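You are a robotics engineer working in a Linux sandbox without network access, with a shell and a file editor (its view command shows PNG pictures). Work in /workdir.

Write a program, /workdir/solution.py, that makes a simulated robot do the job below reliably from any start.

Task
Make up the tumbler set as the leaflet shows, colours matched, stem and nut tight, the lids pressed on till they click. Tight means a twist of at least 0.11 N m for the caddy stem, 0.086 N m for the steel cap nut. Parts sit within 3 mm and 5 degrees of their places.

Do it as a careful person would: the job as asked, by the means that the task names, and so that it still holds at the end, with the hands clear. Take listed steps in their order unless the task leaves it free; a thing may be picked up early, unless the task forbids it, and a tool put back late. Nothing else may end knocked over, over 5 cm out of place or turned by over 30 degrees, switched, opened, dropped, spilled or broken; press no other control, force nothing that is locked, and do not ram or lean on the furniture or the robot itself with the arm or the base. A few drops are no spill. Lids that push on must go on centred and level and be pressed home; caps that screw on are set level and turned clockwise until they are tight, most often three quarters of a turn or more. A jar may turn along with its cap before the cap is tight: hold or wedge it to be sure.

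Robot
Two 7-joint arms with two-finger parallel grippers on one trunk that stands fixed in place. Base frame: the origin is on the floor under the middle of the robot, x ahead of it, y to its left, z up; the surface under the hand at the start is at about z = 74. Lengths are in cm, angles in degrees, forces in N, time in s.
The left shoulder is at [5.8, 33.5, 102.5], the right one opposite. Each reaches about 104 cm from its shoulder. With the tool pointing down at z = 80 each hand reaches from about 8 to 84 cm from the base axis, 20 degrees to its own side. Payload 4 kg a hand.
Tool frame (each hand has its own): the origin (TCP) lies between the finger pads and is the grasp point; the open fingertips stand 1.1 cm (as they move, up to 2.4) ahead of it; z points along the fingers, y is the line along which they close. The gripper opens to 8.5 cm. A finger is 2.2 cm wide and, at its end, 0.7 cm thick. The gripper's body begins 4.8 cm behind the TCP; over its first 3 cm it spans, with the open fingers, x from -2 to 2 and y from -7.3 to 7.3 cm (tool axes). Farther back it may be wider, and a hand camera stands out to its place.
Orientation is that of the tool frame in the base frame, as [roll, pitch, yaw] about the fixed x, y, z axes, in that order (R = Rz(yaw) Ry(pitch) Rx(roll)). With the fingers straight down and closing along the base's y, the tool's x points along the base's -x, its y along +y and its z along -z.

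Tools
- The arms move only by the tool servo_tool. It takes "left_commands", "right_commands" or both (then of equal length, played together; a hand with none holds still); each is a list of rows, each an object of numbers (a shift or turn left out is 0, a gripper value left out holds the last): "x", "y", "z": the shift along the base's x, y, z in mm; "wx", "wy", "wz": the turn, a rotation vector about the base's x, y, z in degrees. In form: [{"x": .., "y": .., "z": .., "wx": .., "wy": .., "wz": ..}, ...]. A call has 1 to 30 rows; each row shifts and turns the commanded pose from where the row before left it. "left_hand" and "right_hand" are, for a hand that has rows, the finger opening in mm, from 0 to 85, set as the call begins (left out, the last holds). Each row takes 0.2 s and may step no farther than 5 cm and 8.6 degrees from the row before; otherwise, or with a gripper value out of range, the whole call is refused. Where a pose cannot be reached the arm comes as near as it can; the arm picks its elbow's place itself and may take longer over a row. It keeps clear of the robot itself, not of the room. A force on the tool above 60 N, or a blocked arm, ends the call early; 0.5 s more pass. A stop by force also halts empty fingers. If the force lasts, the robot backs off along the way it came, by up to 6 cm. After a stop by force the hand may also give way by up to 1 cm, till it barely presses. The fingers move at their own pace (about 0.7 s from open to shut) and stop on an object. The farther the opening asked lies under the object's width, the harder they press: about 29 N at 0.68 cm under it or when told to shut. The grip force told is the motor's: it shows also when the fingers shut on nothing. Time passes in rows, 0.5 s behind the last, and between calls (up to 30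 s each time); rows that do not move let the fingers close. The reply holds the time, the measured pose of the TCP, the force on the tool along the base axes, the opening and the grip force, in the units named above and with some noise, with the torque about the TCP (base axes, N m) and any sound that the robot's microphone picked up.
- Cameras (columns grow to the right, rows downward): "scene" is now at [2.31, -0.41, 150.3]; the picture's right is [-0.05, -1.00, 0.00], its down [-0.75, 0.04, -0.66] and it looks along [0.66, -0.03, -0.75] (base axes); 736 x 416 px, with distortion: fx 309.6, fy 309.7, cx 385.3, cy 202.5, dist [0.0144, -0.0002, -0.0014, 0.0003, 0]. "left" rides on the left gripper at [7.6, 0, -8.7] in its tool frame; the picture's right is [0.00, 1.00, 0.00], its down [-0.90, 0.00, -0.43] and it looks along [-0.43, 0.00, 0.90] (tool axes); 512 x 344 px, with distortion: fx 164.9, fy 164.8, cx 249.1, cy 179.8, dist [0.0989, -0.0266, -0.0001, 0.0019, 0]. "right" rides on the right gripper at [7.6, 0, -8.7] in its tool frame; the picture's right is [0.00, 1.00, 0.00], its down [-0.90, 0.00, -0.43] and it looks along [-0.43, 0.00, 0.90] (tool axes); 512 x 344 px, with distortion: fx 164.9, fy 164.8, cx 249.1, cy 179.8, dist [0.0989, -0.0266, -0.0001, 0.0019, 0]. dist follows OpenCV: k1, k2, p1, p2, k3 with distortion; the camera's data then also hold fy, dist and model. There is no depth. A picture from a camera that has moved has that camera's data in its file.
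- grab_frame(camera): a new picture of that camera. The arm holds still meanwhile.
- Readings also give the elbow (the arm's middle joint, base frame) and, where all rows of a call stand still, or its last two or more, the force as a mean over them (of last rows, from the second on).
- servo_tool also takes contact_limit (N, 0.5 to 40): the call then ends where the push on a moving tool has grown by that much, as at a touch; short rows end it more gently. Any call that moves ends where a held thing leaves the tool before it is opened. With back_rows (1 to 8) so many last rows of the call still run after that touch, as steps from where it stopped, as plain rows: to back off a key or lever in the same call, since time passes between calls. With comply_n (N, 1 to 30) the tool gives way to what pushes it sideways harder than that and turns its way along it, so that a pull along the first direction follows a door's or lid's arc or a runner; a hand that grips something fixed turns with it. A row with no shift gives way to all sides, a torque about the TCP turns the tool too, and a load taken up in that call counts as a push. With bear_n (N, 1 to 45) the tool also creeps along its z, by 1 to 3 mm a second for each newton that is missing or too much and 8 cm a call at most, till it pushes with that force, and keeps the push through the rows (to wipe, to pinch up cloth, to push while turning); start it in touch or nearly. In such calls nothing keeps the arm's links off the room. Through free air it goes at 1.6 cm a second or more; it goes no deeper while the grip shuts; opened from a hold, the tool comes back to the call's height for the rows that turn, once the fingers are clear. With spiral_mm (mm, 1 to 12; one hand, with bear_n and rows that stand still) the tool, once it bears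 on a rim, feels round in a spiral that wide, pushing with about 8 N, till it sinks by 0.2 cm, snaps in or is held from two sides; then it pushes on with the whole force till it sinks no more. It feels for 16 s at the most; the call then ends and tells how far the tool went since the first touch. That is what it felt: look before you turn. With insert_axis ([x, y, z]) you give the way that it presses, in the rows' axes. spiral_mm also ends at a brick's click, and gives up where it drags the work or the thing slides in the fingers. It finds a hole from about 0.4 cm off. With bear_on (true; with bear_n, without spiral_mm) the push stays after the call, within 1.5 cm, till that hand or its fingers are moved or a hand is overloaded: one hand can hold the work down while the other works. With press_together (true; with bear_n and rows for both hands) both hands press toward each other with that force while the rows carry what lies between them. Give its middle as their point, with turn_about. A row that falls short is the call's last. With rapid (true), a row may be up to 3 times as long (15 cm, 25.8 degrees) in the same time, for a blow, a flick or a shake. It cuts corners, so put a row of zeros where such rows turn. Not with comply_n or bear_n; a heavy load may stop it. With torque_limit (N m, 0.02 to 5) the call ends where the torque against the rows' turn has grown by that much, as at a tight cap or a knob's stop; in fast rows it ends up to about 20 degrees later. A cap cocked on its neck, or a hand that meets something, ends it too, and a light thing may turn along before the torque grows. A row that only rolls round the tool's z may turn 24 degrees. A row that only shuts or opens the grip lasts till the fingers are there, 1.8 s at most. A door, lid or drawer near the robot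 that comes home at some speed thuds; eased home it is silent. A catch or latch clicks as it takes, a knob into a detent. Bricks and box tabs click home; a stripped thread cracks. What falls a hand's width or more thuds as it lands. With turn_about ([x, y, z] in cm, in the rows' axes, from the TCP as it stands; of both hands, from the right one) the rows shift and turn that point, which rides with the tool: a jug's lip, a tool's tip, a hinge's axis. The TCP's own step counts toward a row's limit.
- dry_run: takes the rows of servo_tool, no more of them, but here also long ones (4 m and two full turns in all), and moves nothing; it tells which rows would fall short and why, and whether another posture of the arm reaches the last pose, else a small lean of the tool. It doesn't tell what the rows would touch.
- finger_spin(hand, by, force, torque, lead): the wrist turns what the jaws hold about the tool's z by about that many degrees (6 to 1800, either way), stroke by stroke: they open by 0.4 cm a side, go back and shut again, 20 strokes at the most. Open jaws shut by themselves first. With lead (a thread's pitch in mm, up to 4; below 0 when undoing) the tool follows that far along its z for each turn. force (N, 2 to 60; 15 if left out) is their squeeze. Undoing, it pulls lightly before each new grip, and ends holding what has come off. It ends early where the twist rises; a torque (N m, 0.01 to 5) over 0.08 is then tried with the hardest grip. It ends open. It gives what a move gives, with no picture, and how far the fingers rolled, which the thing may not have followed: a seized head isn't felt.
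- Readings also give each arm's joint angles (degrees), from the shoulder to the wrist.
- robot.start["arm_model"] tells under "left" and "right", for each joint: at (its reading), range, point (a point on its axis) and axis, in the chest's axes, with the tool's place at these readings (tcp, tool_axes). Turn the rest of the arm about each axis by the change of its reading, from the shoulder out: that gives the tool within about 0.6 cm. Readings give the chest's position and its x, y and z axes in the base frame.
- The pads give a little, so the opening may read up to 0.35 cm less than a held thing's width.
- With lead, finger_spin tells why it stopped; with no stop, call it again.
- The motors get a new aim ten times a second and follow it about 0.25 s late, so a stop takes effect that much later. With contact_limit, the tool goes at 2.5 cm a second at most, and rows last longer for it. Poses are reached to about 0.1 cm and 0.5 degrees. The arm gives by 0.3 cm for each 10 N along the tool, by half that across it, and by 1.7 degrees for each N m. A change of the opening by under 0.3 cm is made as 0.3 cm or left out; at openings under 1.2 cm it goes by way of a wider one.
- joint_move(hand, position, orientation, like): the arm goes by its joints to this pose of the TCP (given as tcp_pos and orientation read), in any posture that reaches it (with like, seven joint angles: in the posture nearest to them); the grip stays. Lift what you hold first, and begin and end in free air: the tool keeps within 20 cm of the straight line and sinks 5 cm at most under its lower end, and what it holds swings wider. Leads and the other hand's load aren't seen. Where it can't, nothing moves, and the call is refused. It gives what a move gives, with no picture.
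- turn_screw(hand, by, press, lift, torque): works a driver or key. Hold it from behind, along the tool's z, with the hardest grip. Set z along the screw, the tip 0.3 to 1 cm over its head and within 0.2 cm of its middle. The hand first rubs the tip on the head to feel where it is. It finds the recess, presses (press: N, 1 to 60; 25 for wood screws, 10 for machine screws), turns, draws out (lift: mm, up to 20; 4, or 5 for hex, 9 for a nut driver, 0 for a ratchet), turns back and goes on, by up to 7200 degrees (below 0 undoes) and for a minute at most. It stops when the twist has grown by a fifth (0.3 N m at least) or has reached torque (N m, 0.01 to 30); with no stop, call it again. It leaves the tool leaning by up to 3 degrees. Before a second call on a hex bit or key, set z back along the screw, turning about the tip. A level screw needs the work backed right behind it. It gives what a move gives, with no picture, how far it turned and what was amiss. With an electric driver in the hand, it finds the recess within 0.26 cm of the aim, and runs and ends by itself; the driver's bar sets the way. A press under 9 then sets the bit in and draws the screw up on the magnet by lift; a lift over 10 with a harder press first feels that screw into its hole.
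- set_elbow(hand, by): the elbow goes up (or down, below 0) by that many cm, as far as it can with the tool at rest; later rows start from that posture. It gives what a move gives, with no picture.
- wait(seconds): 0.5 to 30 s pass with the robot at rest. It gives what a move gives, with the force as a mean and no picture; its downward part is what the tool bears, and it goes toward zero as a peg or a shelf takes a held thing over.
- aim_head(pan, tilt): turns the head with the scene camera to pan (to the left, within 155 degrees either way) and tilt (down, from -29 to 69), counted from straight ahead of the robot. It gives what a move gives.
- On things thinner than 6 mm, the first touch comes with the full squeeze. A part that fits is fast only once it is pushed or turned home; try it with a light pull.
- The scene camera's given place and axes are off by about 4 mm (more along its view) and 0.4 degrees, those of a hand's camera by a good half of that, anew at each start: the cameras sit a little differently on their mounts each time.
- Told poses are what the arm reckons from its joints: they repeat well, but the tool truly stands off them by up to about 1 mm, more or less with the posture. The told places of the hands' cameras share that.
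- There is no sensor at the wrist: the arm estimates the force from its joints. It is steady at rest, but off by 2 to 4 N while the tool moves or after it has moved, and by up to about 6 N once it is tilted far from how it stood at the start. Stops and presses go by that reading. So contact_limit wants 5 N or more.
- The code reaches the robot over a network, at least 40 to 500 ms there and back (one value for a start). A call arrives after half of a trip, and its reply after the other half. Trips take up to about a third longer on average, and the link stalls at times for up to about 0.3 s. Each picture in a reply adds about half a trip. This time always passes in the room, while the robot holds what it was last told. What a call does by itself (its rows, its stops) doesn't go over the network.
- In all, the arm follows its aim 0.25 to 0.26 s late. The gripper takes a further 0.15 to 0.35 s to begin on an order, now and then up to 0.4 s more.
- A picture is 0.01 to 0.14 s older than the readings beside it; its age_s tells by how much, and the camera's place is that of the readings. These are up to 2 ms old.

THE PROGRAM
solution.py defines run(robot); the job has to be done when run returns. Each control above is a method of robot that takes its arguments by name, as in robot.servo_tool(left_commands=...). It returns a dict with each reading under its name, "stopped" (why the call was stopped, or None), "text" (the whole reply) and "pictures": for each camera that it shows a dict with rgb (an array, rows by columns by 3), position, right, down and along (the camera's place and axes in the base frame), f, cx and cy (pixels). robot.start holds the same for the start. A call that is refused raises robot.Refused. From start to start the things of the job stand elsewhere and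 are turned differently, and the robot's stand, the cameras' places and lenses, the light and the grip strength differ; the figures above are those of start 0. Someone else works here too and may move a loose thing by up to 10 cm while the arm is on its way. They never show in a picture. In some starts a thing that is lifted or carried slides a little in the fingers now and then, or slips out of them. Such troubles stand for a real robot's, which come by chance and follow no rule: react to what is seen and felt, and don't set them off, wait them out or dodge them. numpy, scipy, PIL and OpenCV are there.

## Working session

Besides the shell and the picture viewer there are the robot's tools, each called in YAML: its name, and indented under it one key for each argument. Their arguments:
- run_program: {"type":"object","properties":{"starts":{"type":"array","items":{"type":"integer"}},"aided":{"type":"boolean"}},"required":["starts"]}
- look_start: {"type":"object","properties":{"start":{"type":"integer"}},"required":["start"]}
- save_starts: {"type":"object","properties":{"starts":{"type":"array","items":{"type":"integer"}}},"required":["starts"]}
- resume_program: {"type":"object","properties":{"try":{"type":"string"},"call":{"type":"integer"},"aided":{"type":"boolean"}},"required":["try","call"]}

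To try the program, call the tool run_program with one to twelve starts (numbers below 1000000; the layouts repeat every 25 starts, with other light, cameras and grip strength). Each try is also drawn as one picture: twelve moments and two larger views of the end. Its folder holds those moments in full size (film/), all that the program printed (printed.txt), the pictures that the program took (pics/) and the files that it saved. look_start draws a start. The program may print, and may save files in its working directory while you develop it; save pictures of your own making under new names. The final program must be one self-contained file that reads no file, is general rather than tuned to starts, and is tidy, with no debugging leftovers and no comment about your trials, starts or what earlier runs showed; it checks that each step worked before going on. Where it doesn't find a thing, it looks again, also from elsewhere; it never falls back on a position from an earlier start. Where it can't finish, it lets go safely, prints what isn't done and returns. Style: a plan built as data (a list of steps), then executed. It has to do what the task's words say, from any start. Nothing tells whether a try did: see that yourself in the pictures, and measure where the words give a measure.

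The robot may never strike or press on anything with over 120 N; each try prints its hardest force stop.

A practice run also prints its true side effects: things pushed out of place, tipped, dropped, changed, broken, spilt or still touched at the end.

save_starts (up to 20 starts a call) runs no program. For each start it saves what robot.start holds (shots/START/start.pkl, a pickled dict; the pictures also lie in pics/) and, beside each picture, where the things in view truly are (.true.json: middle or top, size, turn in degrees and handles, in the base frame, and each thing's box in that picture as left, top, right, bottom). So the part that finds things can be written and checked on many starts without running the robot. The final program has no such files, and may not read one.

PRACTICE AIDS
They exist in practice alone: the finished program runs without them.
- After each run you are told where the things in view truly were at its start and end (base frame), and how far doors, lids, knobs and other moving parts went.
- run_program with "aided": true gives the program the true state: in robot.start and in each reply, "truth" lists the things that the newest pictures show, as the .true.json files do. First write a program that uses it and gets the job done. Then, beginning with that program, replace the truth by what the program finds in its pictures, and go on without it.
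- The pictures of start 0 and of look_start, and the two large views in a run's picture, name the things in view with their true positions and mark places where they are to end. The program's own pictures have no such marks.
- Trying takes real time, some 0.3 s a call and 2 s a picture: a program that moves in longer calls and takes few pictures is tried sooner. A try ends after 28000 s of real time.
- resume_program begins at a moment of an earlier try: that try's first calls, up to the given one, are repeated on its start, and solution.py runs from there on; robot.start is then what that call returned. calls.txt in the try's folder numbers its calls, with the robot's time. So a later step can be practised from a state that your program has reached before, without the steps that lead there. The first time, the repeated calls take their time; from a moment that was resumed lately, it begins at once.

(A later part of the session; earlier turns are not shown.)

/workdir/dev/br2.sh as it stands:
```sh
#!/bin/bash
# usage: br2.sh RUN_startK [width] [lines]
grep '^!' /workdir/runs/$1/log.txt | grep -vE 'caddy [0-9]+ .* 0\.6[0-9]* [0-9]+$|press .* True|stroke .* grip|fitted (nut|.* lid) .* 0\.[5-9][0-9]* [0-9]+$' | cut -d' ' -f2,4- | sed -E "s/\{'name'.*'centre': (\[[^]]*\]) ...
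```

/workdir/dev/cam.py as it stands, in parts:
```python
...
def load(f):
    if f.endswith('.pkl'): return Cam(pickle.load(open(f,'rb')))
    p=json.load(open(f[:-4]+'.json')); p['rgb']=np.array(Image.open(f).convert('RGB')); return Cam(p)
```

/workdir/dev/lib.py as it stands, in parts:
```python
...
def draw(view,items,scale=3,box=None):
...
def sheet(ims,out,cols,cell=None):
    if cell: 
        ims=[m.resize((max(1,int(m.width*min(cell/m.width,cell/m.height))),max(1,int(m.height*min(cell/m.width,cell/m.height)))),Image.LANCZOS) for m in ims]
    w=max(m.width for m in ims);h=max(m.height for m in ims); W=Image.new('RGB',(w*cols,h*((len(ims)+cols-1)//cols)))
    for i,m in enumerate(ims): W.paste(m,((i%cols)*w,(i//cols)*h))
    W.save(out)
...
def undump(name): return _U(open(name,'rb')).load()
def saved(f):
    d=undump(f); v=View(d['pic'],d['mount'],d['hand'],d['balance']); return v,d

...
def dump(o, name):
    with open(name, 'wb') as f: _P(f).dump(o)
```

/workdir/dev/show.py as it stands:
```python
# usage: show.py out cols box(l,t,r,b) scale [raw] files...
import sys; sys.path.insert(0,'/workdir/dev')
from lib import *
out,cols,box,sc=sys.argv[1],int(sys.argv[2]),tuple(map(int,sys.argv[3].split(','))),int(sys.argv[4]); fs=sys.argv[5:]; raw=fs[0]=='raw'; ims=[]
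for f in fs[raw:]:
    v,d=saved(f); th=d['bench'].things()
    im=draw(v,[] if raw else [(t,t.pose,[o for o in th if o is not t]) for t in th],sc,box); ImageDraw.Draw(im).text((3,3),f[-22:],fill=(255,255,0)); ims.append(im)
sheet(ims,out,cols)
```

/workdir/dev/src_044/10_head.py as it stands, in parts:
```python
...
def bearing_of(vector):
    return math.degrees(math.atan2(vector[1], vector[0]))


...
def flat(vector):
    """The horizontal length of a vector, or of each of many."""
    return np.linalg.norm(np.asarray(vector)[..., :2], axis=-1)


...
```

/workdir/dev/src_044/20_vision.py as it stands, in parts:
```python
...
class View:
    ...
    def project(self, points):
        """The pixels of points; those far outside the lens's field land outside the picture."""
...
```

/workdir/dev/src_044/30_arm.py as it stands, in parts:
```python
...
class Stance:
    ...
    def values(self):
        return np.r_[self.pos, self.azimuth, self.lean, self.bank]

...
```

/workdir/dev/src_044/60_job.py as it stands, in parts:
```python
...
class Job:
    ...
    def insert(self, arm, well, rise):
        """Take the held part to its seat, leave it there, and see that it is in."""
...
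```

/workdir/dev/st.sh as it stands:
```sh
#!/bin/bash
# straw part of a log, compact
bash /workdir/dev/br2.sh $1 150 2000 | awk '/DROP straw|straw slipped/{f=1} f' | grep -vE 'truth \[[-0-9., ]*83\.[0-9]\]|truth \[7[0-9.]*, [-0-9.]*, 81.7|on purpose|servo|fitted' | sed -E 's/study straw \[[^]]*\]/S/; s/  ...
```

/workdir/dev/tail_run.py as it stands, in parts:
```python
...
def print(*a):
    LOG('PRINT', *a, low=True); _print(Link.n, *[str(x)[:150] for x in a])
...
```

```bash
cd /workdir; ls runs | tail -30; for s in 1 6 7; do echo "=== $s"; bash dev/st.sh 044_start$s | head -70; done
```

```text
041_start1
041_start10
041_start13
041_start14
041_start2
041_start3
041_start5
041_start6
041_start7
041_start8
041_start9
042_start3
043_start11
043_start12
043_start14
043_start18
043_start19
043_start20
043_start21
043_start22
043_start23
043_start24
044_start0
044_start1
044_start2
044_start3
044_start4
044_start5
044_start6
044_start7
=== 1
971 DROP [72.3 -10.56 88.93] 1/12
1002 S [71.8 -8.05 75.15] [-0.32 -0.94 0.11] 0.72 380 3
     T [71.9, -8.2, 75.1] 84
1013 grip right [71.0 -9.35 77.41 71.33 -33.46 -10.06] 0.81 26.1
1021 put down [58. -18.6 74.6 ] -89 [56.4 -18.13 77.26 -20. -39.42 0. ]
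1055 S [58.2 -18.22 75.12] [-0.93 0.36 0.02] 0.61 378 3
     T [58.2, -18.3, 75.1] 89
1068 grip left [52.1 -16.07 77.47 -20.44 -28.54 0.01] 1.17 26.1
1099 DROP [69.7 -12. 91.11] 3/11
1129 S [62.0 -12.95 75.45] [-0.9 0.43 0.04] 0.68 323 3
     T [62.0, -13.1, 75.4] 87
1139 grip right [67.1 -15.3 77.4 155.36 -2.09 -0.03] 0.0 19.9
1139  the jaws missed the
1171 S [62.2 -12.63 75.12] [-0.89 0.45 0.02] 0.68 321 3
1181 grip right [67.1 -15.13 77.25 153.15 -1. -0. ] 0.81 25.5
1186 put down [58. -18.6 74.6 ] 89 [63.24 -20.64 77.32 160. -1.82 0. ]
1215 S [57.9 -18.79 74.97] [-0.94 0.34 0.01] 0.7 381 3
     T [58.1, -18.7, 75.1] 89
1224 grip right [58.1 -18.77 77.2 160.66 -0.75 -0.01] 0.81 26.2
1229 put down [58. -18.6 74.6 ] 89 [58.11 -18.66 77.26 -170. -1.67 0. ]
1258 S [58.0 -18.55 75.12] [-0.99 -0.17 0.02] 0.68 385 3
     T [58.0, -18.7, 75.1] 89
1269 grip right [51.5 -19.62 77.47 10.18 -28.53 0.01] 1.17 26.0
1275 caddy 16 [-0.0 -0.08 -0. ] -1.0 0.7 414
1295 DROP [70.9 -20.68 88.12] 1/14
1323 S [63.6 -12.01 75.12] [0.97 0.22 0.02] 0.29 381 3
     T [58.8, -38.9, 75.1] 89
1345 S [58.8 -39.21 75.12] [-1. 0.01 0.02] 0.5 382 3
1377 S [64.1 -19.98 81.63] [0.82 -0.45 0.35] 0.36 245 3
1401 S [58.8 -39.19 75.12] [-1. 0.02 0.02] 0.58 381 3
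1412 grip right [64.5 -39.9 77.1 -0.97 1.29 20.01] 0.57 24.7
1413 load 0.2 12 [-0.07 0. 0.1 ] 89.16
1413 far 0.4 14 [1.37 0. 0.62] 74.15
1414  the slipped out of the fingers
1442 S [58.8 -37.86 75.12] [1. 0. 0.02] 0.49 380 3
     T [58.8, -37.2, 75.1] 89
1465 S [58.8 -37.95 74.92] [-1. 0.01 -0. ] 0.59 380 3
1475 grip right [58.9 -37.99 77.14 178.89 0.18 -0. ] 1.32 25.7
1477  the slipped out of the fingers
1505 S [67.4 -20.08 75.12] [-0.74 0.67 0.02] 0.63 389 3
     T [67.5, -20.0, 75.1] 89
1516 grip right [67.6 -20.09 77.32 138.13 -1.05 -0.01] 0.81 25.5
1521 put down [58. -18.7 74.6 ] 89 [58.09 -18.75 77.21 180. -1.77 0. ]
1550 S [57.9 -18.68 75.12] [-1. 0.01 0.02] 0.68 383 3
     T [58.0, -18.8, 75.1] 89
1562 grip left [51.5 -18.8 77.4 -0.19 -28.66 0. ] 1.11 26.4
1585 sight [0.2 0.75 0. ] 0.8 0.51
1592 load 0.7 56 [0.25 0.02 -0. ] 1.01
1595 DROP [58.9 -10.64 97.6 ] 9/19
1623 S [58.0 -20.5 75.12] [-0.11 -0.99 0.02] 0.72 395 3
     T [58.1, -20.7, 75.1] 89
1634 grip right [57.2 -28.0 77.18 83.79 -49.07 0. ] 1.11 25.8
1635 load 0.8 108 [0.19 0.14 0.1 ] 88.88
1649 PRINT END
=== 6
1100 DROP [67.3 -3.99 93.55] 6/12
1126 S [64.9 -16.16 74.52] [1. 0.03 0.02] 0.66 341 3
     T [67.4, -4.4, 76.2] 75
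1143 S [66.8 -4.27 83.89] [-0.03 0.05 1. ] 0.44 388 3
1173 S [57.4 -16.25 74.52] [1. 0.02 0.02] 0.54 363 3
1187 S [67.0 -4.91 83.91] [-0.91 -0.08 -0.4 ] 0.43 155 3
1187  the is not to be found
1216 S [67.4 -4.37 76.15] [-0.96 0.06 0.26] 0.79 309 3
1224 grip right [72.4 -5.06 77.21 -6.03 -4.86 9.62] 0.79 38.8
1225 load 0.3 14 [0.01 -0. 0.06] 75.08
1225 far 0.9 14 [0.72 0. 0.28] 69.24
1230 load 0.2 16 [0. -0. 0.01] 89.17
1230 far 0.6 14 [0.12 -0. 0.19] 83.05
1230 put down [56. -23.5 74.6 ] -89 [60.07 -25.91 77.41 -30. -19.3 0. ]
1258 S [56.2 -23.51 75.12] [-0.86 0.52 0.02] 0.63 374 3
     T [56.2, -23.4, 75.1] 89
1270 grip left [50.5 -20.08 77.45 -30.1 -28.75 0.02] 1.15 39.0
1277 far 0.9 111 [4.44 -0.1 0.54] 15.09
   lower -0.43 -0.39 -0.38 -0.38
1299 caddy 15 [0.0 0.06 -0. ] -12.7 0.7 755
   lower -0.44 -0.34 -0.37 -0.32
1326 put down [56. 22.5 74.6 ] -89 [58.22 29.15 78.2 -110. -42.29 0. ]
1330  the does not go in
1355 S [55.5 22.55 74.46] [0.4 0.91 0.09] 0.54 384 3
     T [55.7, 22.4, 75.1] 89
1374 S [57.6 23.54 76.32] [0.82 0.23 0.52] 0.47 19 3
1397 S [55.8 22.54 75.12] [-0.4 -0.92 0.02] 0.46 396 3
1426 S [55.7 22.39 74.75] [0.31 0.95 0.06] 0.7 396 3
1426  the is not to be found
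1426 PRINT GAVE UP put the far left in
1444 DROP [61.3 -8.69 94.7 ] 10/11
1471 S [55.8 -16.31 74.66] [1. 0.03 0.02] 0.61 382 3
1471  neither hand can take the
1499 S [68.7 -15.5 74.52] [-1. -0.01 0.02] 0.51 378 3
1525 S [56.0 22.35 75.12] [0.32 0.95 0.02] 0.49 384 3
1557 S [68.5 -15.53 74.52] [1. 0.01 0.02] 0.52 360 3
1580 S [57.3 -16.25 74.52] [1. -0.01 0.02] 0.57 381 3
1580  the is not to be found
1607 S [68.2 -15.65 74.52] [1. 0.02 0.02] 0.46 358 3
1632 S [55.9 22.31 75.12] [0.29 0.96 0.02] 0.52 384 3
1660 S [72.1 -15.75 74.52] [-1. 0.01 0.02] 0.49 377 3
1687 S [67.5 -15.69 74.52] [-1. 0.03 0.02] 0.45 379 3
1713 S [68.5 -15.62 74.52] [1. 0.01 0.02] 0.46 358 3
1713  the is not to be found
1713 PRINT GAVE UP put the far right in
1726  the slipped out of the fingers
1753 S [56.4 -13.37 74.72] [-0.96 0.29 0.03] 0.63 376 3
     T [56.5, -13.2, 74.5] 89
1753  neither hand can take the
1784 S [56.5 -13.14 74.52] [-0.96 0.29 0.02] 0.77 377 3
1784  neither hand can take the
1814 S [56.5 -13.14 74.52] [-0.96 0.29 0.02] 0.75 380 3
1814  neither hand can take the
1814 PRINT GAVE UP put the near right in
1827 DROP [66.2 -11.94 95.41] 9/21
1857 S [56.5 -13.31 74.52] [-0.94 0.33 0.02] 0.58 374 3
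     T [69.7, -7.2, 75.8] 79
1857  neither hand can take the
1888 S [56.5 -13.31 74.52] [-0.94 0.33 0.02] 0.61 370 3
1888  neither hand can take the
1919 S [56.5 -13.32 74.52] [-0.95 0.33 0.02] 0.59 371 3
1919  neither hand can take the
1919 PRINT GAVE UP put the near left in
1922 PRINT END
=== 7
850 DROP [65.1 -7.49 95.53] 8/12
877 S [66.9 -0.34 75.93] [0.04 1. -0.05] 0.68 325 3
     T [67.0, -0.2, 76.2] 96
887 grip left [67.3 7.4 77.44 -92.49 -53.24 0. ] 1.12 30.3
930 DROP [73.9 -28.22 87.84] 0/11
958 S [71.6 -21.57 75.4 ] [-0.53 0.84 -0.11] 0.78 365 3
     T [71.6, -21.7, 75.3] 96
967 grip right [70.5 -19.06 77.03 -59.41 -6.42 -9.91] 0.81 29.1
968 load 0.8 58 [0.46 -0.03 0.01] 94.66
972 put down [56. 12.3 74.6 ] -89 [54.75 10.07 77.29 60. -1.26 0. ]
1004 S [56.1 12.15 75.12] [-0.5 -0.87 0.02] 0.66 379 3
     T [56.2, 12.1, 75.1] 89
1015 grip right [52.8 6.73 77.46 59.23 -28.64 -0.02] 1.15 29.6
1016 far 0.7 95 [4.7 -0.03 0.99] 72.72
1021 far 0.8 98 [-4.71 -0.07 0.38] 16.0
1043 DROP [60.7 -20.81 93.22] 8/15
1058 S [56.6 -4.38 84.23] [0.56 -0.44 0.7 ] 0.4 234 3
     T [57.9, -19.4, 80.5] 27
1078 S [60.3 -23.13 74.52] [-1. 0.01 0.02] 0.53 339 3
1099 S [54.3 -1.08 80.36] [0.52 -0.62 0.59] 0.42 236 3
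1127 S [56.8 -23.51 76.12] [-1. 0.02 0.05] 0.38 334 3
1151 S [57.8 -23.25 74.52] [1. -0.01 0.02] 0.51 381 3
1151  the is not to be found
1167 S [58.2 -3.7 86.08] [0.52 -0.56 0.64] 0.4 318 3
1192 S [68.4 -23.31 74.52] [-1. 0.02 0.02] 0.54 377 3
1212 S [56.0 -6.94 84.96] [0.57 -0.69 0.45] 0.42 222 3
1227 S [49.8 -7.39 76.72] [0.07 -1. 0.02] 0.3 364 3
1254 S [49.1 -18.0 75.5 ] [0.73 -0.61 0.32] 0.27 254 3
1254  the is not to be found
1270 S [61.2 -3.62 89.61] [-0.38 -0.89 0.27] 0.29 224 3
1290 S [68.4 -23.3 75.1] [-1. -0.03 0.02] 0.43 378 3
1309 S [56.0 -6.93 84.95] [0.56 -0.67 0.48] 0.42 213 3
1324 S [48.6 -4.86 84.59] [0.26 -0.64 0.72] 0.37 382 3
1350 S [58.1 -23.08 75.12] [-1. -0.03 0.02] 0.59 373 3
1364 grip left [51.6 -23.28 77.42 1.76 -29. 0. ] 0.53 28.2
1365 load 0.3 88 [-0.05 -0.07 0.01] 89.28
1368  the slipped out of the fingers
1368 PRINT GAVE UP put the near right in
1376 . set_e l {'by': -4.040484156203206} [42.5, 48.72, 103.51] F [-0.8, 0.4, 0.1] w 0.0 22.0 left hand out of
1381 sight [-0.5 -0.51 -0. ] 0.2 0.07
1395 S [72.5 -45.4 79.15] [-0.32 0.65 0.69] 0.39 396 3
     T [57.4, -17.3, 76.6] 89
     T [71.0, -40.6, 82.9] 9
1406 S [68.6 -19.14 84.04] [-0.65 0.33 0.69] 0.29 369 3
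1429 S [70.6 -20.2 76.59] [-0.99 0.12 0.08] 0.44 294 3
1443 S [53.7 -12.27 78.86] [0.66 0.51 0.55] 0.38 197 3
1443  the is not to be found
1457 S [72.5 -45.3 78.77] [-0.31 0.62 0.72] 0.34 396 3
1468 S [71.3 -36.68 79.1 ] [0.15 0.98 0.15] 0.39 365 3
1499 S [71.8 -44.81 80.35] [-0.37 0.63 0.68] 0.35 398 3
1523 S [67.3 -17.87 76.84] [0.16 -0.69 0.71] 0.32 276 3
1538 S [51.7 -14.37 76.72] [0.74 0.68 0.02] 0.4 263 3
1538  the is not to be found
1552 S [71.8 -45.56 79.19] [-0.26 0.68 0.69] 0.31 395 3
1563 S [71.9 -36.4 78.56] [0.09 0.96 0.27] 0.39 375 3
1594 S [65.9 -19.54 78.95] [-0.97 0.2 0.15] 0.44 296 3
1608 S [70.5 -20.26 77.6 ] [-0.93 0.15 -0.34] 0.45 260 3
1621 S [53.3 -11.54 78.56] [0.51 0.54 0.67] 0.41 180 3
1621  the is not to be found
1635 S [72.5 -45.46 79.14] [-0.32 0.64 0.69] 0.39 395 3
1646 S [71.3 -36.74 79.02] [0.15 0.98 0.15] 0.43 366 3
1677 S [71. -40.4 82.9 ] [-0.01 -0.15 0.99] 0.75 401 3
1687 grip right [70.9 -41.1 89.42 95.43 11.09 -1.54] 1.15 29.9
1691 DROP [60.7 -28.45 93.69] 5/19
1692 PRINT GAVE UP put the near left in
1693 PRINT END
```

```bash
cd /workdir; for d in runs/03[4-9]_* runs/04*; do [ -f $d/log.txt ] || continue; grep -n "left the tool" $d/log.txt | while IFS=: read n rest; do prev=$(head -n $n $d/log.txt | grep -E "^. [0-9]+ [0-9]+ grip " | tail -1 | cut -c1-60); echo "$(basename $d) | $prev | $(echo $rest | cut -c1-75)"; done; done | grep -v "^$" | head -60
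```

```text
035_start3 |   489 795 grip green boot right [  60.82   21.89   78.15 -10 | ! 492 801 . servo r [69.27, 10.94, 85.93] F [-0.5, 0.8, 0.4] w 0.57 1.8 hea
035_start3 |   658 1132 grip green tumbler left [  58.67   40.87   83.31  | ! 661 1137 . servo l [56.25, 30.06, 85.99] F [0.9, 2.4, 1.9] w 1.1 1.9 stop
035_start6 |   690 1086 grip teal tumbler left [  68.09   25.48   83.54 - | ! 693 1090 . servo l [64.2, 17.84, 88.45] F [0.7, 4.7, -0.9] w 2.11 1.6 sto
035_start8 |   558 853 grip purple tumbler left [ 75.87  31.71  83.54 130 | ! 561 859 . servo l [71.48, 13.49, 92.99] F [-0.5, -1.3, 1.0] w 0.0 24.6 he
036_start1 |   140 278 grip green boot right [  60.78   22.02   78.15 -10 | ! 177 364 . servo l {'left_hand': 0.0} [68.08, 1.47, 78.27] F [2.9, -0.9, 1
036_start1 | ! 177 364 grip green boot left [ 67.92   1.49  78.18 -10.92  | ! 180 374 . servo l [57.85, 18.68, 81.67] F [2.3, -1.6, 1.1] w 0.0 20.4 sto
036_start1 | ! 344 709 grip teal boot left [ 59.94  23.5   78.08 158.42   | ! 347 715 . servo l [54.34, 6.88, 81.53] F [2.1, 0.8, -0.3] w 0.72 1.7 stop
036_start7 | ! 503 1018 grip purple tumbler left [  61.94   -9.37   82.9  | ! 504 1019 . servo l [61.91, -9.31, 83.96] F [1.1, -0.6, 0.4] w 0.0 24.0 st
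037_start13 |   485 720 grip green boot right [ 60.82  21.91  78.15 -96.42 | ! 509 764 . servo l {'left_hand': 0.0} [51.88, 32.21, 78.18] F [0.1, -1.6, 
037_start13 |   550 835 grip purple tumbler left [  74.76   37.91   83.54  | ! 553 840 . servo l [75.85, 33.78, 92.1] F [0.1, -0.1, -2.0] w 1.29 2.3 sto
037_start17 |   470 679 grip purple boot left [ 52.73  16.07  78.15 -13.9  | ! 494 726 . servo r {'right_hand': 0.0} [60.83, 16.87, 78.26] F [1.4, -2.7,
037_start3 |   681 1168 grip orange tumbler left [  76.07   25.26   83.54 | ! 683 1171 . servo l [76.03, 25.24, 87.56] F [0.4, -0.8, -1.1] w 3.08 0.1 s
037_start4 |   651 1086 grip green tumbler right [ 53.98  19.93  83.54 -8 | ! 654 1091 . servo r [52.24, 10.18, 93.72] F [0.1, -0.8, 0.0] w 0.0 16.4 st
037_start4 |   771 1329 grip purple lid left [ 50.34 -27.48  77.68 174.39 | ! 791 1367 . servo l [62.7, 4.03, 88.67] F [-0.5, -3.4, 2.9] w 1.33 0.1 sto
037_start9 |   244 399 grip nut right [ 69.42 -31.21  77.63 180.    20.   | ! 247 412 . servo r [65.45, -25.08, 82.18] F [0.8, -0.8, -0.2] w 0.0 21.5 s
039_start1 |   329 607 grip nut right [ 68.17 -22.43  77.4   68.72  -0.   | ! 331 610 . servo r [68.19, -22.4, 81.16] F [0.8, 0.0, -0.2] w 0.0 20.9 sto
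039_start22 |   666 1411 grip green lid right [ 58.62 -26.49  77.43  82.14 | ! 668 1414 . servo r [58.67, -26.5, 81.38] F [0.9, 1.0, 0.4] w 3.24 0.1 sto
039_start22 | ! 695 1465 grip green lid right [ 58.67 -26.5   77.44  80.2  | ! 698 1477 . servo r [53.91, 9.93, 79.01] F [-0.4, 1.0, 1.0] w 2.92 1.1 sto
040_start11 |   336 575 grip nut right [  66.87  -23.49   77.4  -167.51    | ! 339 580 . servo r [62.44, -19.13, 84.29] F [0.3, -1.9, 0.3] w 0.0 28.9 st
040_start20 |   561 1122 grip nut left [  67.76    5.49   76.8  -130.      | ! 572 1147 . servo l {'left_hand': 0.0} [53.81, 17.93, 78.26] F [-3.1, 1.0,
040_start22 |   119 249 grip stem right [  69.98   -0.18   88.31 -170.     | ! 122 254 . servo r [64.1, -4.94, 92.76] F [0.8, 0.2, 1.4] w 0.0 20.1 stopp
040_start22 | ! 195 428 grip stem left [  73.47   -6.05   77.21 -109.77  - | ! 197 431 . servo l [73.47, -6.06, 79.59] F [-0.3, 0.3, -2.5] w 0.0 19.7 st
041_start9 |   88 160 grip nut right [ 51.99 -23.45  77.4   85.53  -0.    | ! 91 164 . servo r [52.34, -23.5, 81.4] F [-1.0, -2.0, 0.1] w 0.0 21.8 stop
043_start11 |   1008 1710 grip straw right [ 73.07 -32.38  88.25 122.93  1 | ! 1011 1717 . servo r [63.16, -20.16, 99.02] F [0.4, -0.6, 0.2] w 0.0 25.8 
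044_start1 |   249 418 grip nut right [ 68.18 -22.44  77.4   71.76  -0.   | ! 251 420 . servo r [68.17, -22.51, 81.43] F [-1.2, 0.1, 0.3] w 0.0 21.1 st
044_start1 |   649 1170 grip teal boot left [ 51.87  40.39  78.12 165.88  | ! 652 1175 . servo l [53.63, 22.04, 82.08] F [0.9, 1.2, 1.1] w 2.49 0.3 sto
044_start1 | ! 1412 2834 grip straw right [ 64.51 -39.9   77.1   -0.97    | ! 1414 2836 . servo r [64.34, -39.95, 77.32] F [0.8, -0.7, 1.5] w 0.0 21.3 
044_start3 |   61 115 grip stem right [ 74.35 -38.58  88.84 175.45   8.   | ! 64 123 . servo r [57.91, -0.72, 93.06] F [-0.3, 1.1, -0.7] w 0.0 22.3 sto
044_start6 |   599 927 grip purple boot left [53.83 22.92 78.15 42.14 24. | ! 624 976 . servo r {'right_hand': 0.0} [60.78, 21.91, 78.08] F [0.0, -0.3,
044_start6 |   625 977 grip green boot right [  60.77   21.95   78.15 -10 | ! 649 1025 . servo l {'left_hand': 0.0} [53.78, 33.98, 78.32] F [3.0, 1.1, 
044_start6 |   671 1066 grip teal boot left [  54.34   39.14   78.15 -125 | ! 674 1072 . servo l [54.24, 10.93, 82.33] F [-0.6, 1.4, -0.6] w 2.21 0.1 s
044_start6 |   1723 3275 grip straw right [ 74.81 -29.3   88.25 153.51  2 | ! 1726 3282 . servo r [63.73, -18.9, 97.89] F [1.6, 1.3, -0.3] w 0.0 31.6 s
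044_start7 | ! 1364 2657 grip straw left [ 51.65 -23.28  77.42   1.76 -29 | ! 1368 2665 . servo l [52.68, -17.32, 93.71] F [0.9, -0.1, -0.5] w 0.0 22.1
```

```bash
cd /workdir; export OMP_NUM_THREADS=1; python3 - <<'E'
import sys; sys.path.insert(0,'/workdir/dev')
from lib import *
import os
fs=sorted(int(f[1:-4]) for f in os.listdir('runs/044_start7') if f[0]=='v' and f.endswith('.pkl'))
print([f for f in fs if 1040<f<1160])
v,d=saved('runs/044_start7/v1058.pkl')
for t in d['truth']:
    if 'straw' in t['name']: print(t)
v,d=saved('runs/044_start7/v877.pkl')
for t in d['truth']:
    if 'straw' in t['name']: print(t)
E
```

```text
[1047, 1051, 1054, 1058, 1061, 1064, 1067, 1071, 1074, 1078, 1085, 1089, 1092, 1095, 1099, 1106, 1110, 1114, 1120, 1124, 1127, 1132, 1136, 1139, 1144, 1147, 1151, 1157]
{'name': 'steel straw', 'centre': [62.8, -7.5, 83.2], 'size': [1.2, 1.2, 14.2], 'yaw': -66.0, 'tilt': 0, 'foot_top_z': [76.1, 90.3]}
{'name': 'steel straw', 'centre': [62.4, -16.3, 83.2], 'size': [1.2, 1.2, 14.2], 'yaw': 98.0, 'tilt': 0, 'foot_top_z': [76.1, 90.3]}
{'name': 'steel straw', 'centre': [57.9, -19.4, 80.5], 'size': [1.2, 1.2, 14.2], 'yaw': -84.0, 'tilt': 27, 'foot_top_z': [73.8, 87.2]}
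{'name': 'steel straw', 'centre': [76.2, -42.3, 81.7], 'size': [1.2, 1.2, 14.2], 'yaw': -91.0, 'tilt': 0, 'foot_top_z': [74.6, 88.8]}
{'name': 'steel straw', 'centre': [67.0, -0.2, 76.2], 'size': [1.2, 1.2, 14.2], 'yaw': -174.0, 'tilt': 96, 'foot_top_z': [74.7, 77.7]}
{'name': 'steel straw', 'centre': [76.3, -32.0, 81.7], 'size': [1.2, 1.2, 14.2], 'yaw': -91.0, 'tilt': 0, 'foot_top_z': [74.6, 88.8]}
{'name': 'steel straw', 'centre': [76.2, -37.2, 81.7], 'size': [1.2, 1.2, 14.2], 'yaw': -91.0, 'tilt': 0, 'foot_top_z': [74.6, 88.8]}
{'name': 'steel straw', 'centre': [76.1, -42.4, 81.7], 'size': [1.2, 1.2, 14.2], 'yaw': -91.0, 'tilt': 0, 'foot_top_z': [74.6, 88.8]}
```

```bash
cd /workdir; export OMP_NUM_THREADS=1; R=runs/044_start7; python3 dev/show.py /tmp/a.png 2 0,0,512,344 2 raw $R/v1047.pkl $R/v1051.pkl $R/v1054.pkl $R/v1058.pkl; R=runs/044_start6; ls $R | grep -E '^v1(3[3-9]|4[0-3])' | tr '\n' ' '
```

```text
v1335.pkl v1339.pkl v134.pkl v1343.pkl v1346.pkl v1349.pkl v1352.pkl v1355.pkl v1358.pkl v1361.pkl v1364.pkl v1367.pkl v1370.pkl v1374.pkl v1378.pkl v1381.pkl v1385.pkl v1388.pkl v1391.pkl v1394.pkl v1397.pkl v1402.pkl v1407.pkl v141.pkl v1410.pkl v1414.pkl v1419.pkl v1423.pkl v1426.pkl v1434.pkl 
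```

View /tmp/a.png

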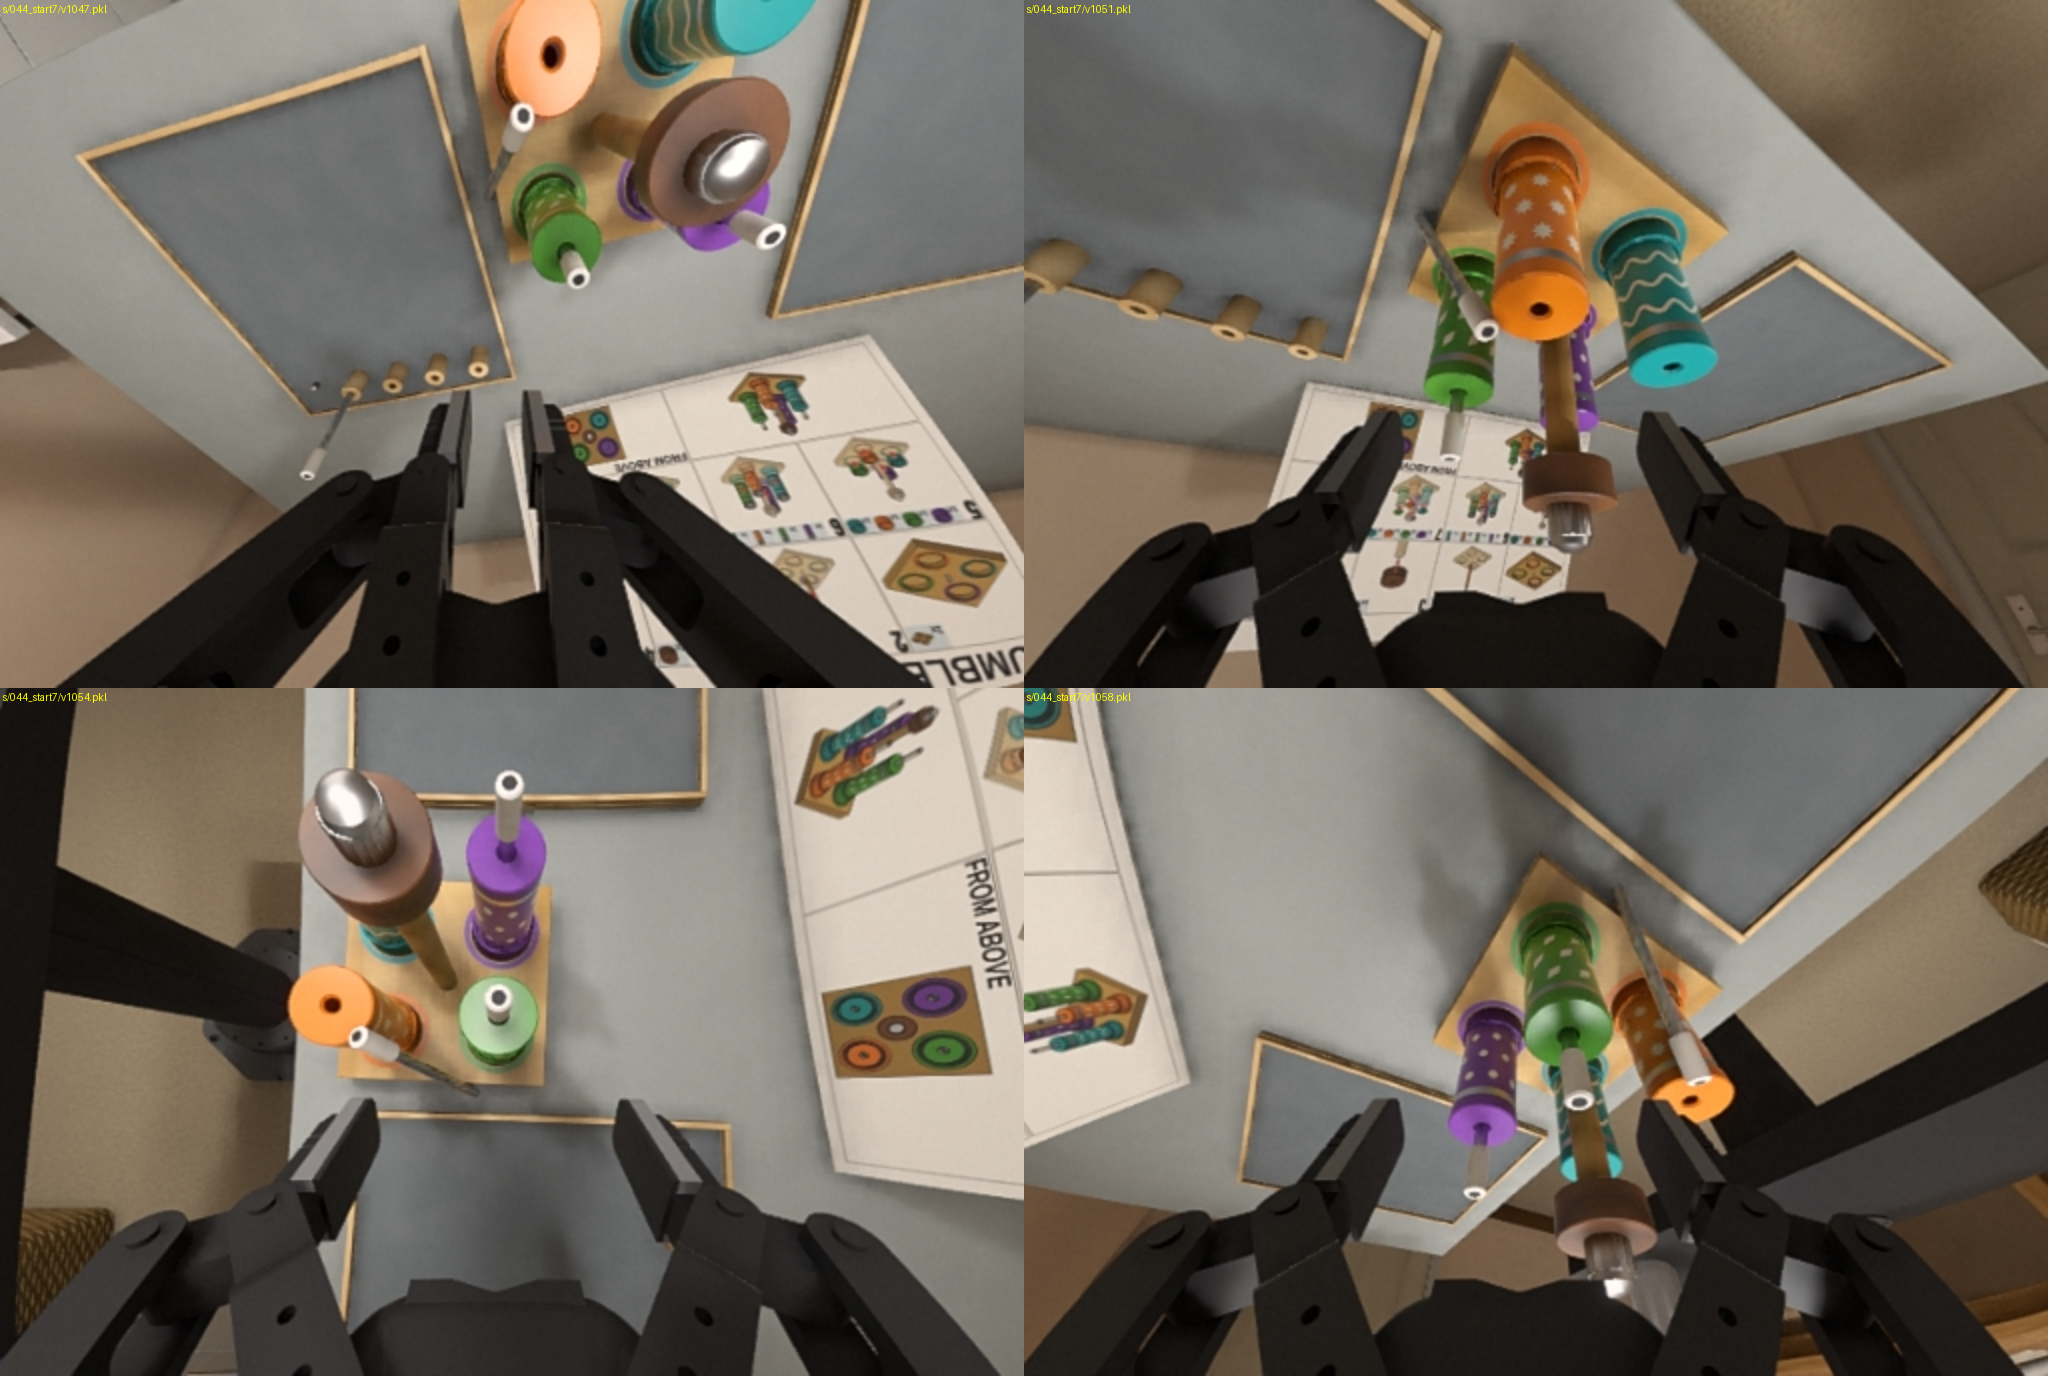

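```bash
cd /workdir; export OMP_NUM_THREADS=1; cat > dev/t_straw_data.py <<'E'
# dataset: all looks while a straw is astray, with its true pose
import sys; sys.path.insert(0,'/workdir/dev')
from lib import *
import os,re
def true_axis(t):
    y,k=np.radians([t['yaw'],t['tilt']]); return y,k
rows=[]
for run in ['043_start11']+[f'044_start{i}' for i in range(8)]:
    fs=sorted(int(f[1:-4]) for f in os.listdir('runs/'+run) if f[0]=='v' and f.endswith('.pkl'))
    for l in open(f'runs/{run}/log.txt'):
        m=re.match(r'! (\d+) \d+ study straw \[(.*?)\] \[(.*?)\] \[(.*?)\] (\S+) (\d+) (\d)',l)
        if m:
            n=int(m[1]); k=int(m[7]); ns=[f for f in fs if f<=n][-k:]
            d=undump(f'runs/{run}/v{ns[-1]:03d}.pkl'); tr={}
            for q in ns:
                for t in undump(f'runs/{run}/v{q:03d}.pkl')['truth'] or []:
                    if 'straw' in t['name'] and t['tilt']>3: tr[tuple(t['centre'])]=t
            rows.append(dict(run=run,ns=ns,place=np.array(m[2].split(),float),mid=np.array(m[3].split(),float),axis=np.array(m[4].split(),float),sup=float(m[5]),truth=list(tr.values())))
pickle.dump(rows,open('/tmp/straw_rows.pkl','wb'))
print(len(rows))
for r in rows:
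    for t in r['truth']:
        if np.linalg.norm(r['mid']-t['centre'])<0.3 and r['sup']>.7: print(r['run'],r['ns'][-1],r['axis'],round(bearing_of(r['axis'])),t['yaw'],t['tilt'],t['centre'])
E
python3 dev/t_straw_data.py | head -24
```

```text
268
044_start0 940 [-0.86 -0.5   0.02] -150 -60.0 89 [57.9, -12.9, 75.1]
044_start0 950 [-0.86 -0.5   0.01] -150 -60.0 89 [57.9, -12.9, 75.1]
044_start0 1091 [0.36 0.93 0.02] 69 157.0 89 [80.5, 0.2, 74.5]
044_start0 1127 [0.36 0.93 0.02] 69 157.0 89 [80.5, 0.2, 74.5]
044_start0 1220 [ 0.01 -1.    0.03] -89 -141.0 89 [56.4, -14.6, 75.1]
044_start0 1229 [ 0.01 -1.    0.02] -89 -141.0 89 [56.4, -14.6, 75.1]
044_start0 1312 [-0.78  0.63  0.02] 141 -128.0 89 [65.5, -15.1, 75.1]
044_start1 990 [-0.33 -0.94  0.1 ] -109 -22.0 84 [71.9, -8.2, 75.1]
044_start1 1002 [-0.32 -0.94  0.11] -109 -22.0 84 [71.9, -8.2, 75.1]
044_start1 1044 [-0.94  0.35  0.02] 160 -110.0 89 [58.2, -18.3, 75.1]
044_start1 1247 [-0.98 -0.19  0.02] -169 -80.0 89 [58.0, -18.7, 75.1]
044_start1 1432 [-1.   -0.03  0.02] -178 91.0 89 [58.8, -37.2, 75.1]
044_start1 1539 [-1.   -0.02  0.02] -179 -92.0 89 [58.0, -18.8, 75.1]
044_start1 1623 [-0.11 -0.99  0.02] -96 177.0 89 [58.1, -20.7, 75.1]
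044_start2 1046 [-0.02  1.    0.02] 91 5.0 89 [81.9, -5.0, 74.5]
044_start2 1073 [-0.02  1.    0.02] 91 5.0 89 [81.9, -5.0, 74.5]
044_start2 1156 [-0.02  1.    0.02] 91 5.0 89 [81.9, -5.0, 74.5]
044_start2 1460 [-0.02  1.    0.02] 91 5.0 89 [81.9, -5.0, 74.5]
044_start2 1510 [-0.02  1.    0.02] 91 5.0 89 [81.9, -5.0, 74.5]
044_start2 1561 [-0.01  1.    0.02] 91 5.0 89 [81.9, -5.0, 74.5]
044_start2 1641 [-0.01  1.    0.02] 91 5.0 89 [81.9, -5.0, 74.5]
044_start2 1668 [-0.01  1.    0.02] 91 5.0 89 [81.9, -5.0, 74.5]
044_start2 1730 [ 0.93 -0.36  0.02] -21 -109.0 89 [65.6, -21.7, 75.1]
```

```bash
cd /workdir; export OMP_NUM_THREADS=1; cat > /tmp/s5.py <<'E'
import sys; sys.path.insert(0,'/workdir/dev')
from lib import *
rows=pickle.load(open('/tmp/straw_rows.pkl','rb'))
seen={}
for r in rows:
    for t in r['truth']:
        if flat(r['place']-t['centre'])<9 and len(r['ns'])==3: seen.setdefault((r['run'],tuple(t['centre']),t['tilt']),[]).append(r)
for k,rs in seen.items(): print(k[0][-7:],k[1],k[2],' | '.join(f"{r['ns'][-1]} e{np.linalg.norm(r['mid']-k[1]):.1f} s{r['sup']}" for r in rs[:4]))
pickle.dump(seen,open('/tmp/straw_seen.pkl','wb'))
E
python3 /tmp/s5.py
```

```text
start11 (57.5, -13.5, 75.5) 90 1025 e0.4 s0.49 | 1036 e0.1 s0.65 | 1047 e3.0 s0.53 | 1059 e1.1 s0.54
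_start0 (66.2, -8.2, 75.4) 92 894 e0.4 s0.66 | 906 e0.3 s0.59
_start0 (57.9, -12.9, 75.1) 89 940 e0.1 s0.75 | 950 e0.2 s0.72
_start0 (80.5, 0.2, 74.5) 89 1091 e0.2 s0.83 | 1127 e0.2 s0.85
_start0 (58.7, -12.6, 75.1) 89 1169 e0.2 s0.59 | 1180 e0.3 s0.67
_start0 (56.4, -14.6, 75.1) 89 1220 e0.2 s0.74 | 1229 e0.2 s0.71
_start0 (65.5, -15.1, 75.1) 89 1289 e0.1 s0.64 | 1300 e0.6 s0.57 | 1323 e0.2 s0.58
_start0 (60.0, -13.0, 75.1) 89 1418 e0.2 s0.59 | 1429 e0.2 s0.57
_start0 (64.9, -16.0, 75.1) 89 1605 e0.2 s0.64 | 1615 e0.3 s0.58
_start1 (71.9, -8.2, 75.1) 84 990 e0.2 s0.74 | 1002 e0.2 s0.72
_start1 (58.2, -18.3, 75.1) 89 1044 e0.2 s0.75 | 1055 e0.1 s0.61
_start1 (62.0, -13.1, 75.4) 87 1129 e0.2 s0.68 | 1158 e0.3 s0.63 | 1171 e0.6 s0.68
_start1 (58.1, -18.7, 75.1) 89 1204 e0.1 s0.62 | 1215 e0.2 s0.7
_start1 (58.0, -18.7, 75.1) 89 1247 e0.3 s0.78 | 1258 e0.2 s0.68
_start1 (58.8, -38.9, 75.1) 89 1334 e0.4 s0.62 | 1345 e0.3 s0.5 | 1390 e0.4 s0.73 | 1401 e0.3 s0.58
_start1 (58.8, -37.2, 75.1) 89 1432 e0.2 s0.76 | 1442 e0.7 s0.49 | 1465 e0.8 s0.59
_start1 (67.5, -20.0, 75.1) 89 1493 e0.2 s0.63 | 1505 e0.1 s0.63
_start1 (58.0, -18.8, 75.1) 89 1539 e0.3 s0.73 | 1550 e0.1 s0.68
_start1 (58.1, -20.7, 75.1) 89 1623 e0.2 s0.72
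_start2 (81.9, -5.0, 74.5) 89 1046 e0.2 s0.78 | 1061 e0.8 s0.55 | 1073 e0.2 s0.81 | 1089 e0.1 s0.52
_start2 (67.5, -5.0, 76.2) 75 1310 e15.7 s0.48 | 1363 e15.8 s0.4 | 1379 e14.2 s0.7 | 1432 e15.3 s0.49
_start2 (42.1, -10.1, 0.5) 89 1589 e75.5 s0.64
_start2 (65.6, -21.7, 75.1) 89 1730 e0.3 s0.72 | 1742 e0.2 s0.69
_start2 (56.4, 16.8, 75.1) 89 1777 e0.2 s0.71 | 1786 e0.2 s0.56
_start5 (68.3, -5.4, 75.8) 79 872 e4.9 s0.67 | 883 e9.0 s0.3 | 1031 e0.1 s0.68 | 1043 e0.3 s0.66
_start5 (55.9, -21.7, 75.1) 89 1078 e0.2 s0.6 | 1087 e0.1 s0.66
_start5 (63.3, -13.5, 74.5) 89 1167 e1.6 s0.54 | 1179 e1.1 s0.64 | 1191 e1.6 s0.56 | 1220 e1.3 s0.65
_start5 (63.4, -14.1, 74.5) 89 1280 e0.8 s0.58
_start5 (63.4, -13.6, 74.5) 89 1319 e0.4 s0.59 | 1329 e0.1 s0.56 | 1345 e0.6 s0.68 | 1356 e0.0 s0.55
_start5 (57.5, -6.0, 76.6) 89 1319 e10.2 s0.59 | 1345 e10.0 s0.68 | 1368 e0.2 s0.67 | 1382 e10.4 s0.6
_start5 (58.3, 6.6, 76.6) 107 1462 e21.1 s0.6
_start6 (67.4, -4.4, 76.2) 75 1126 e12.1 s0.66 | 1143 e7.7 s0.44 | 1205 e5.8 s0.51 | 1216 e0.1 s0.79
_start6 (56.2, -23.4, 75.1) 89 1249 e0.1 s0.57 | 1258 e0.1 s0.63
_start6 (55.7, 22.4, 75.1) 89 1346 e0.2 s0.69 | 1355 e0.7 s0.54 | 1388 e0.3 s0.81 | 1397 e0.2 s0.46
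_start6 (56.5, -13.2, 74.5) 89 1740 e0.1 s0.63 | 1753 e0.3 s0.63 | 1784 e0.1 s0.77 | 1802 e3.2 s0.6
_start6 (69.7, -7.2, 75.8) 79 1843 e14.5 s0.59
_start7 (67.0, -0.2, 76.2) 96 866 e8.9 s0.64 | 877 e0.3 s0.68
_start7 (71.6, -21.7, 75.3) 96 947 e0.8 s0.71 | 958 e0.2 s0.78
_start7 (56.2, 12.1, 75.1) 89 993 e0.1 s0.68 | 1004 e0.1 s0.66
_start7 (57.9, -19.4, 80.5) 27 1099 e18.7 s0.42 | 1151 e7.1 s0.51 | 1212 e13.4 s0.42 | 1254 e10.2 s0.27
_start7 (71.0, -40.6, 82.9) 9 1395 e6.3 s0.39 | 1457 e6.5 s0.34 | 1499 e5.0 s0.35 | 1552 e6.2 s0.31
```

```bash
cd /workdir; export OMP_NUM_THREADS=1; cat > /tmp/s6.py <<'E'
import sys; sys.path.insert(0,'/workdir/dev')
from lib import *
seen=pickle.load(open('/tmp/straw_seen.pkl','rb')); ims=[]
for run,n in (('044_start6',1355),('044_start5',1179),('044_start5',1368),('044_start2',1310)):
    (k,r)=[(k,r) for k,rs in seen.items() for r in rs if r['run']==run and r['ns'][-1]==n][-1]
    for q in r['ns']:
        v,d=saved(f'runs/{run}/v{q:03d}.pkl'); c=v.project(np.array(k[1])); c=np.clip(c,[80,60],[432,284])
        ims.append(draw(v,[],3,np.r_[c-[80,60],c+[80,60]].round()))
sheet(ims,'/tmp/a.png',3)
E
python3 /tmp/s6.py
```

```text
Traceback (most recent call last):
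  File "/tmp/s6.py", line 8, in <module>
    ims.append(draw(v,[],3,np.r_[c-[80,60],c+[80,60]].round()))
               ~~~~^^^^^^^^^^^^^^^^^^^^^^^^^^^^^^^^^^^^^^^^^^^
  File "/workdir/dev/lib.py", line 30, in draw
    if box=='auto':
       ^^^^^^^^^^^
ValueError: The truth value of an array with more than one element is ambiguous. Use a.any() or a.all()
```

```bash
cd /workdir; export OMP_NUM_THREADS=1; sed -i "s/    if box=='auto':/    if isinstance(box,str):/" dev/lib.py; python3 /tmp/s6.py
```

```text
(no output)
```

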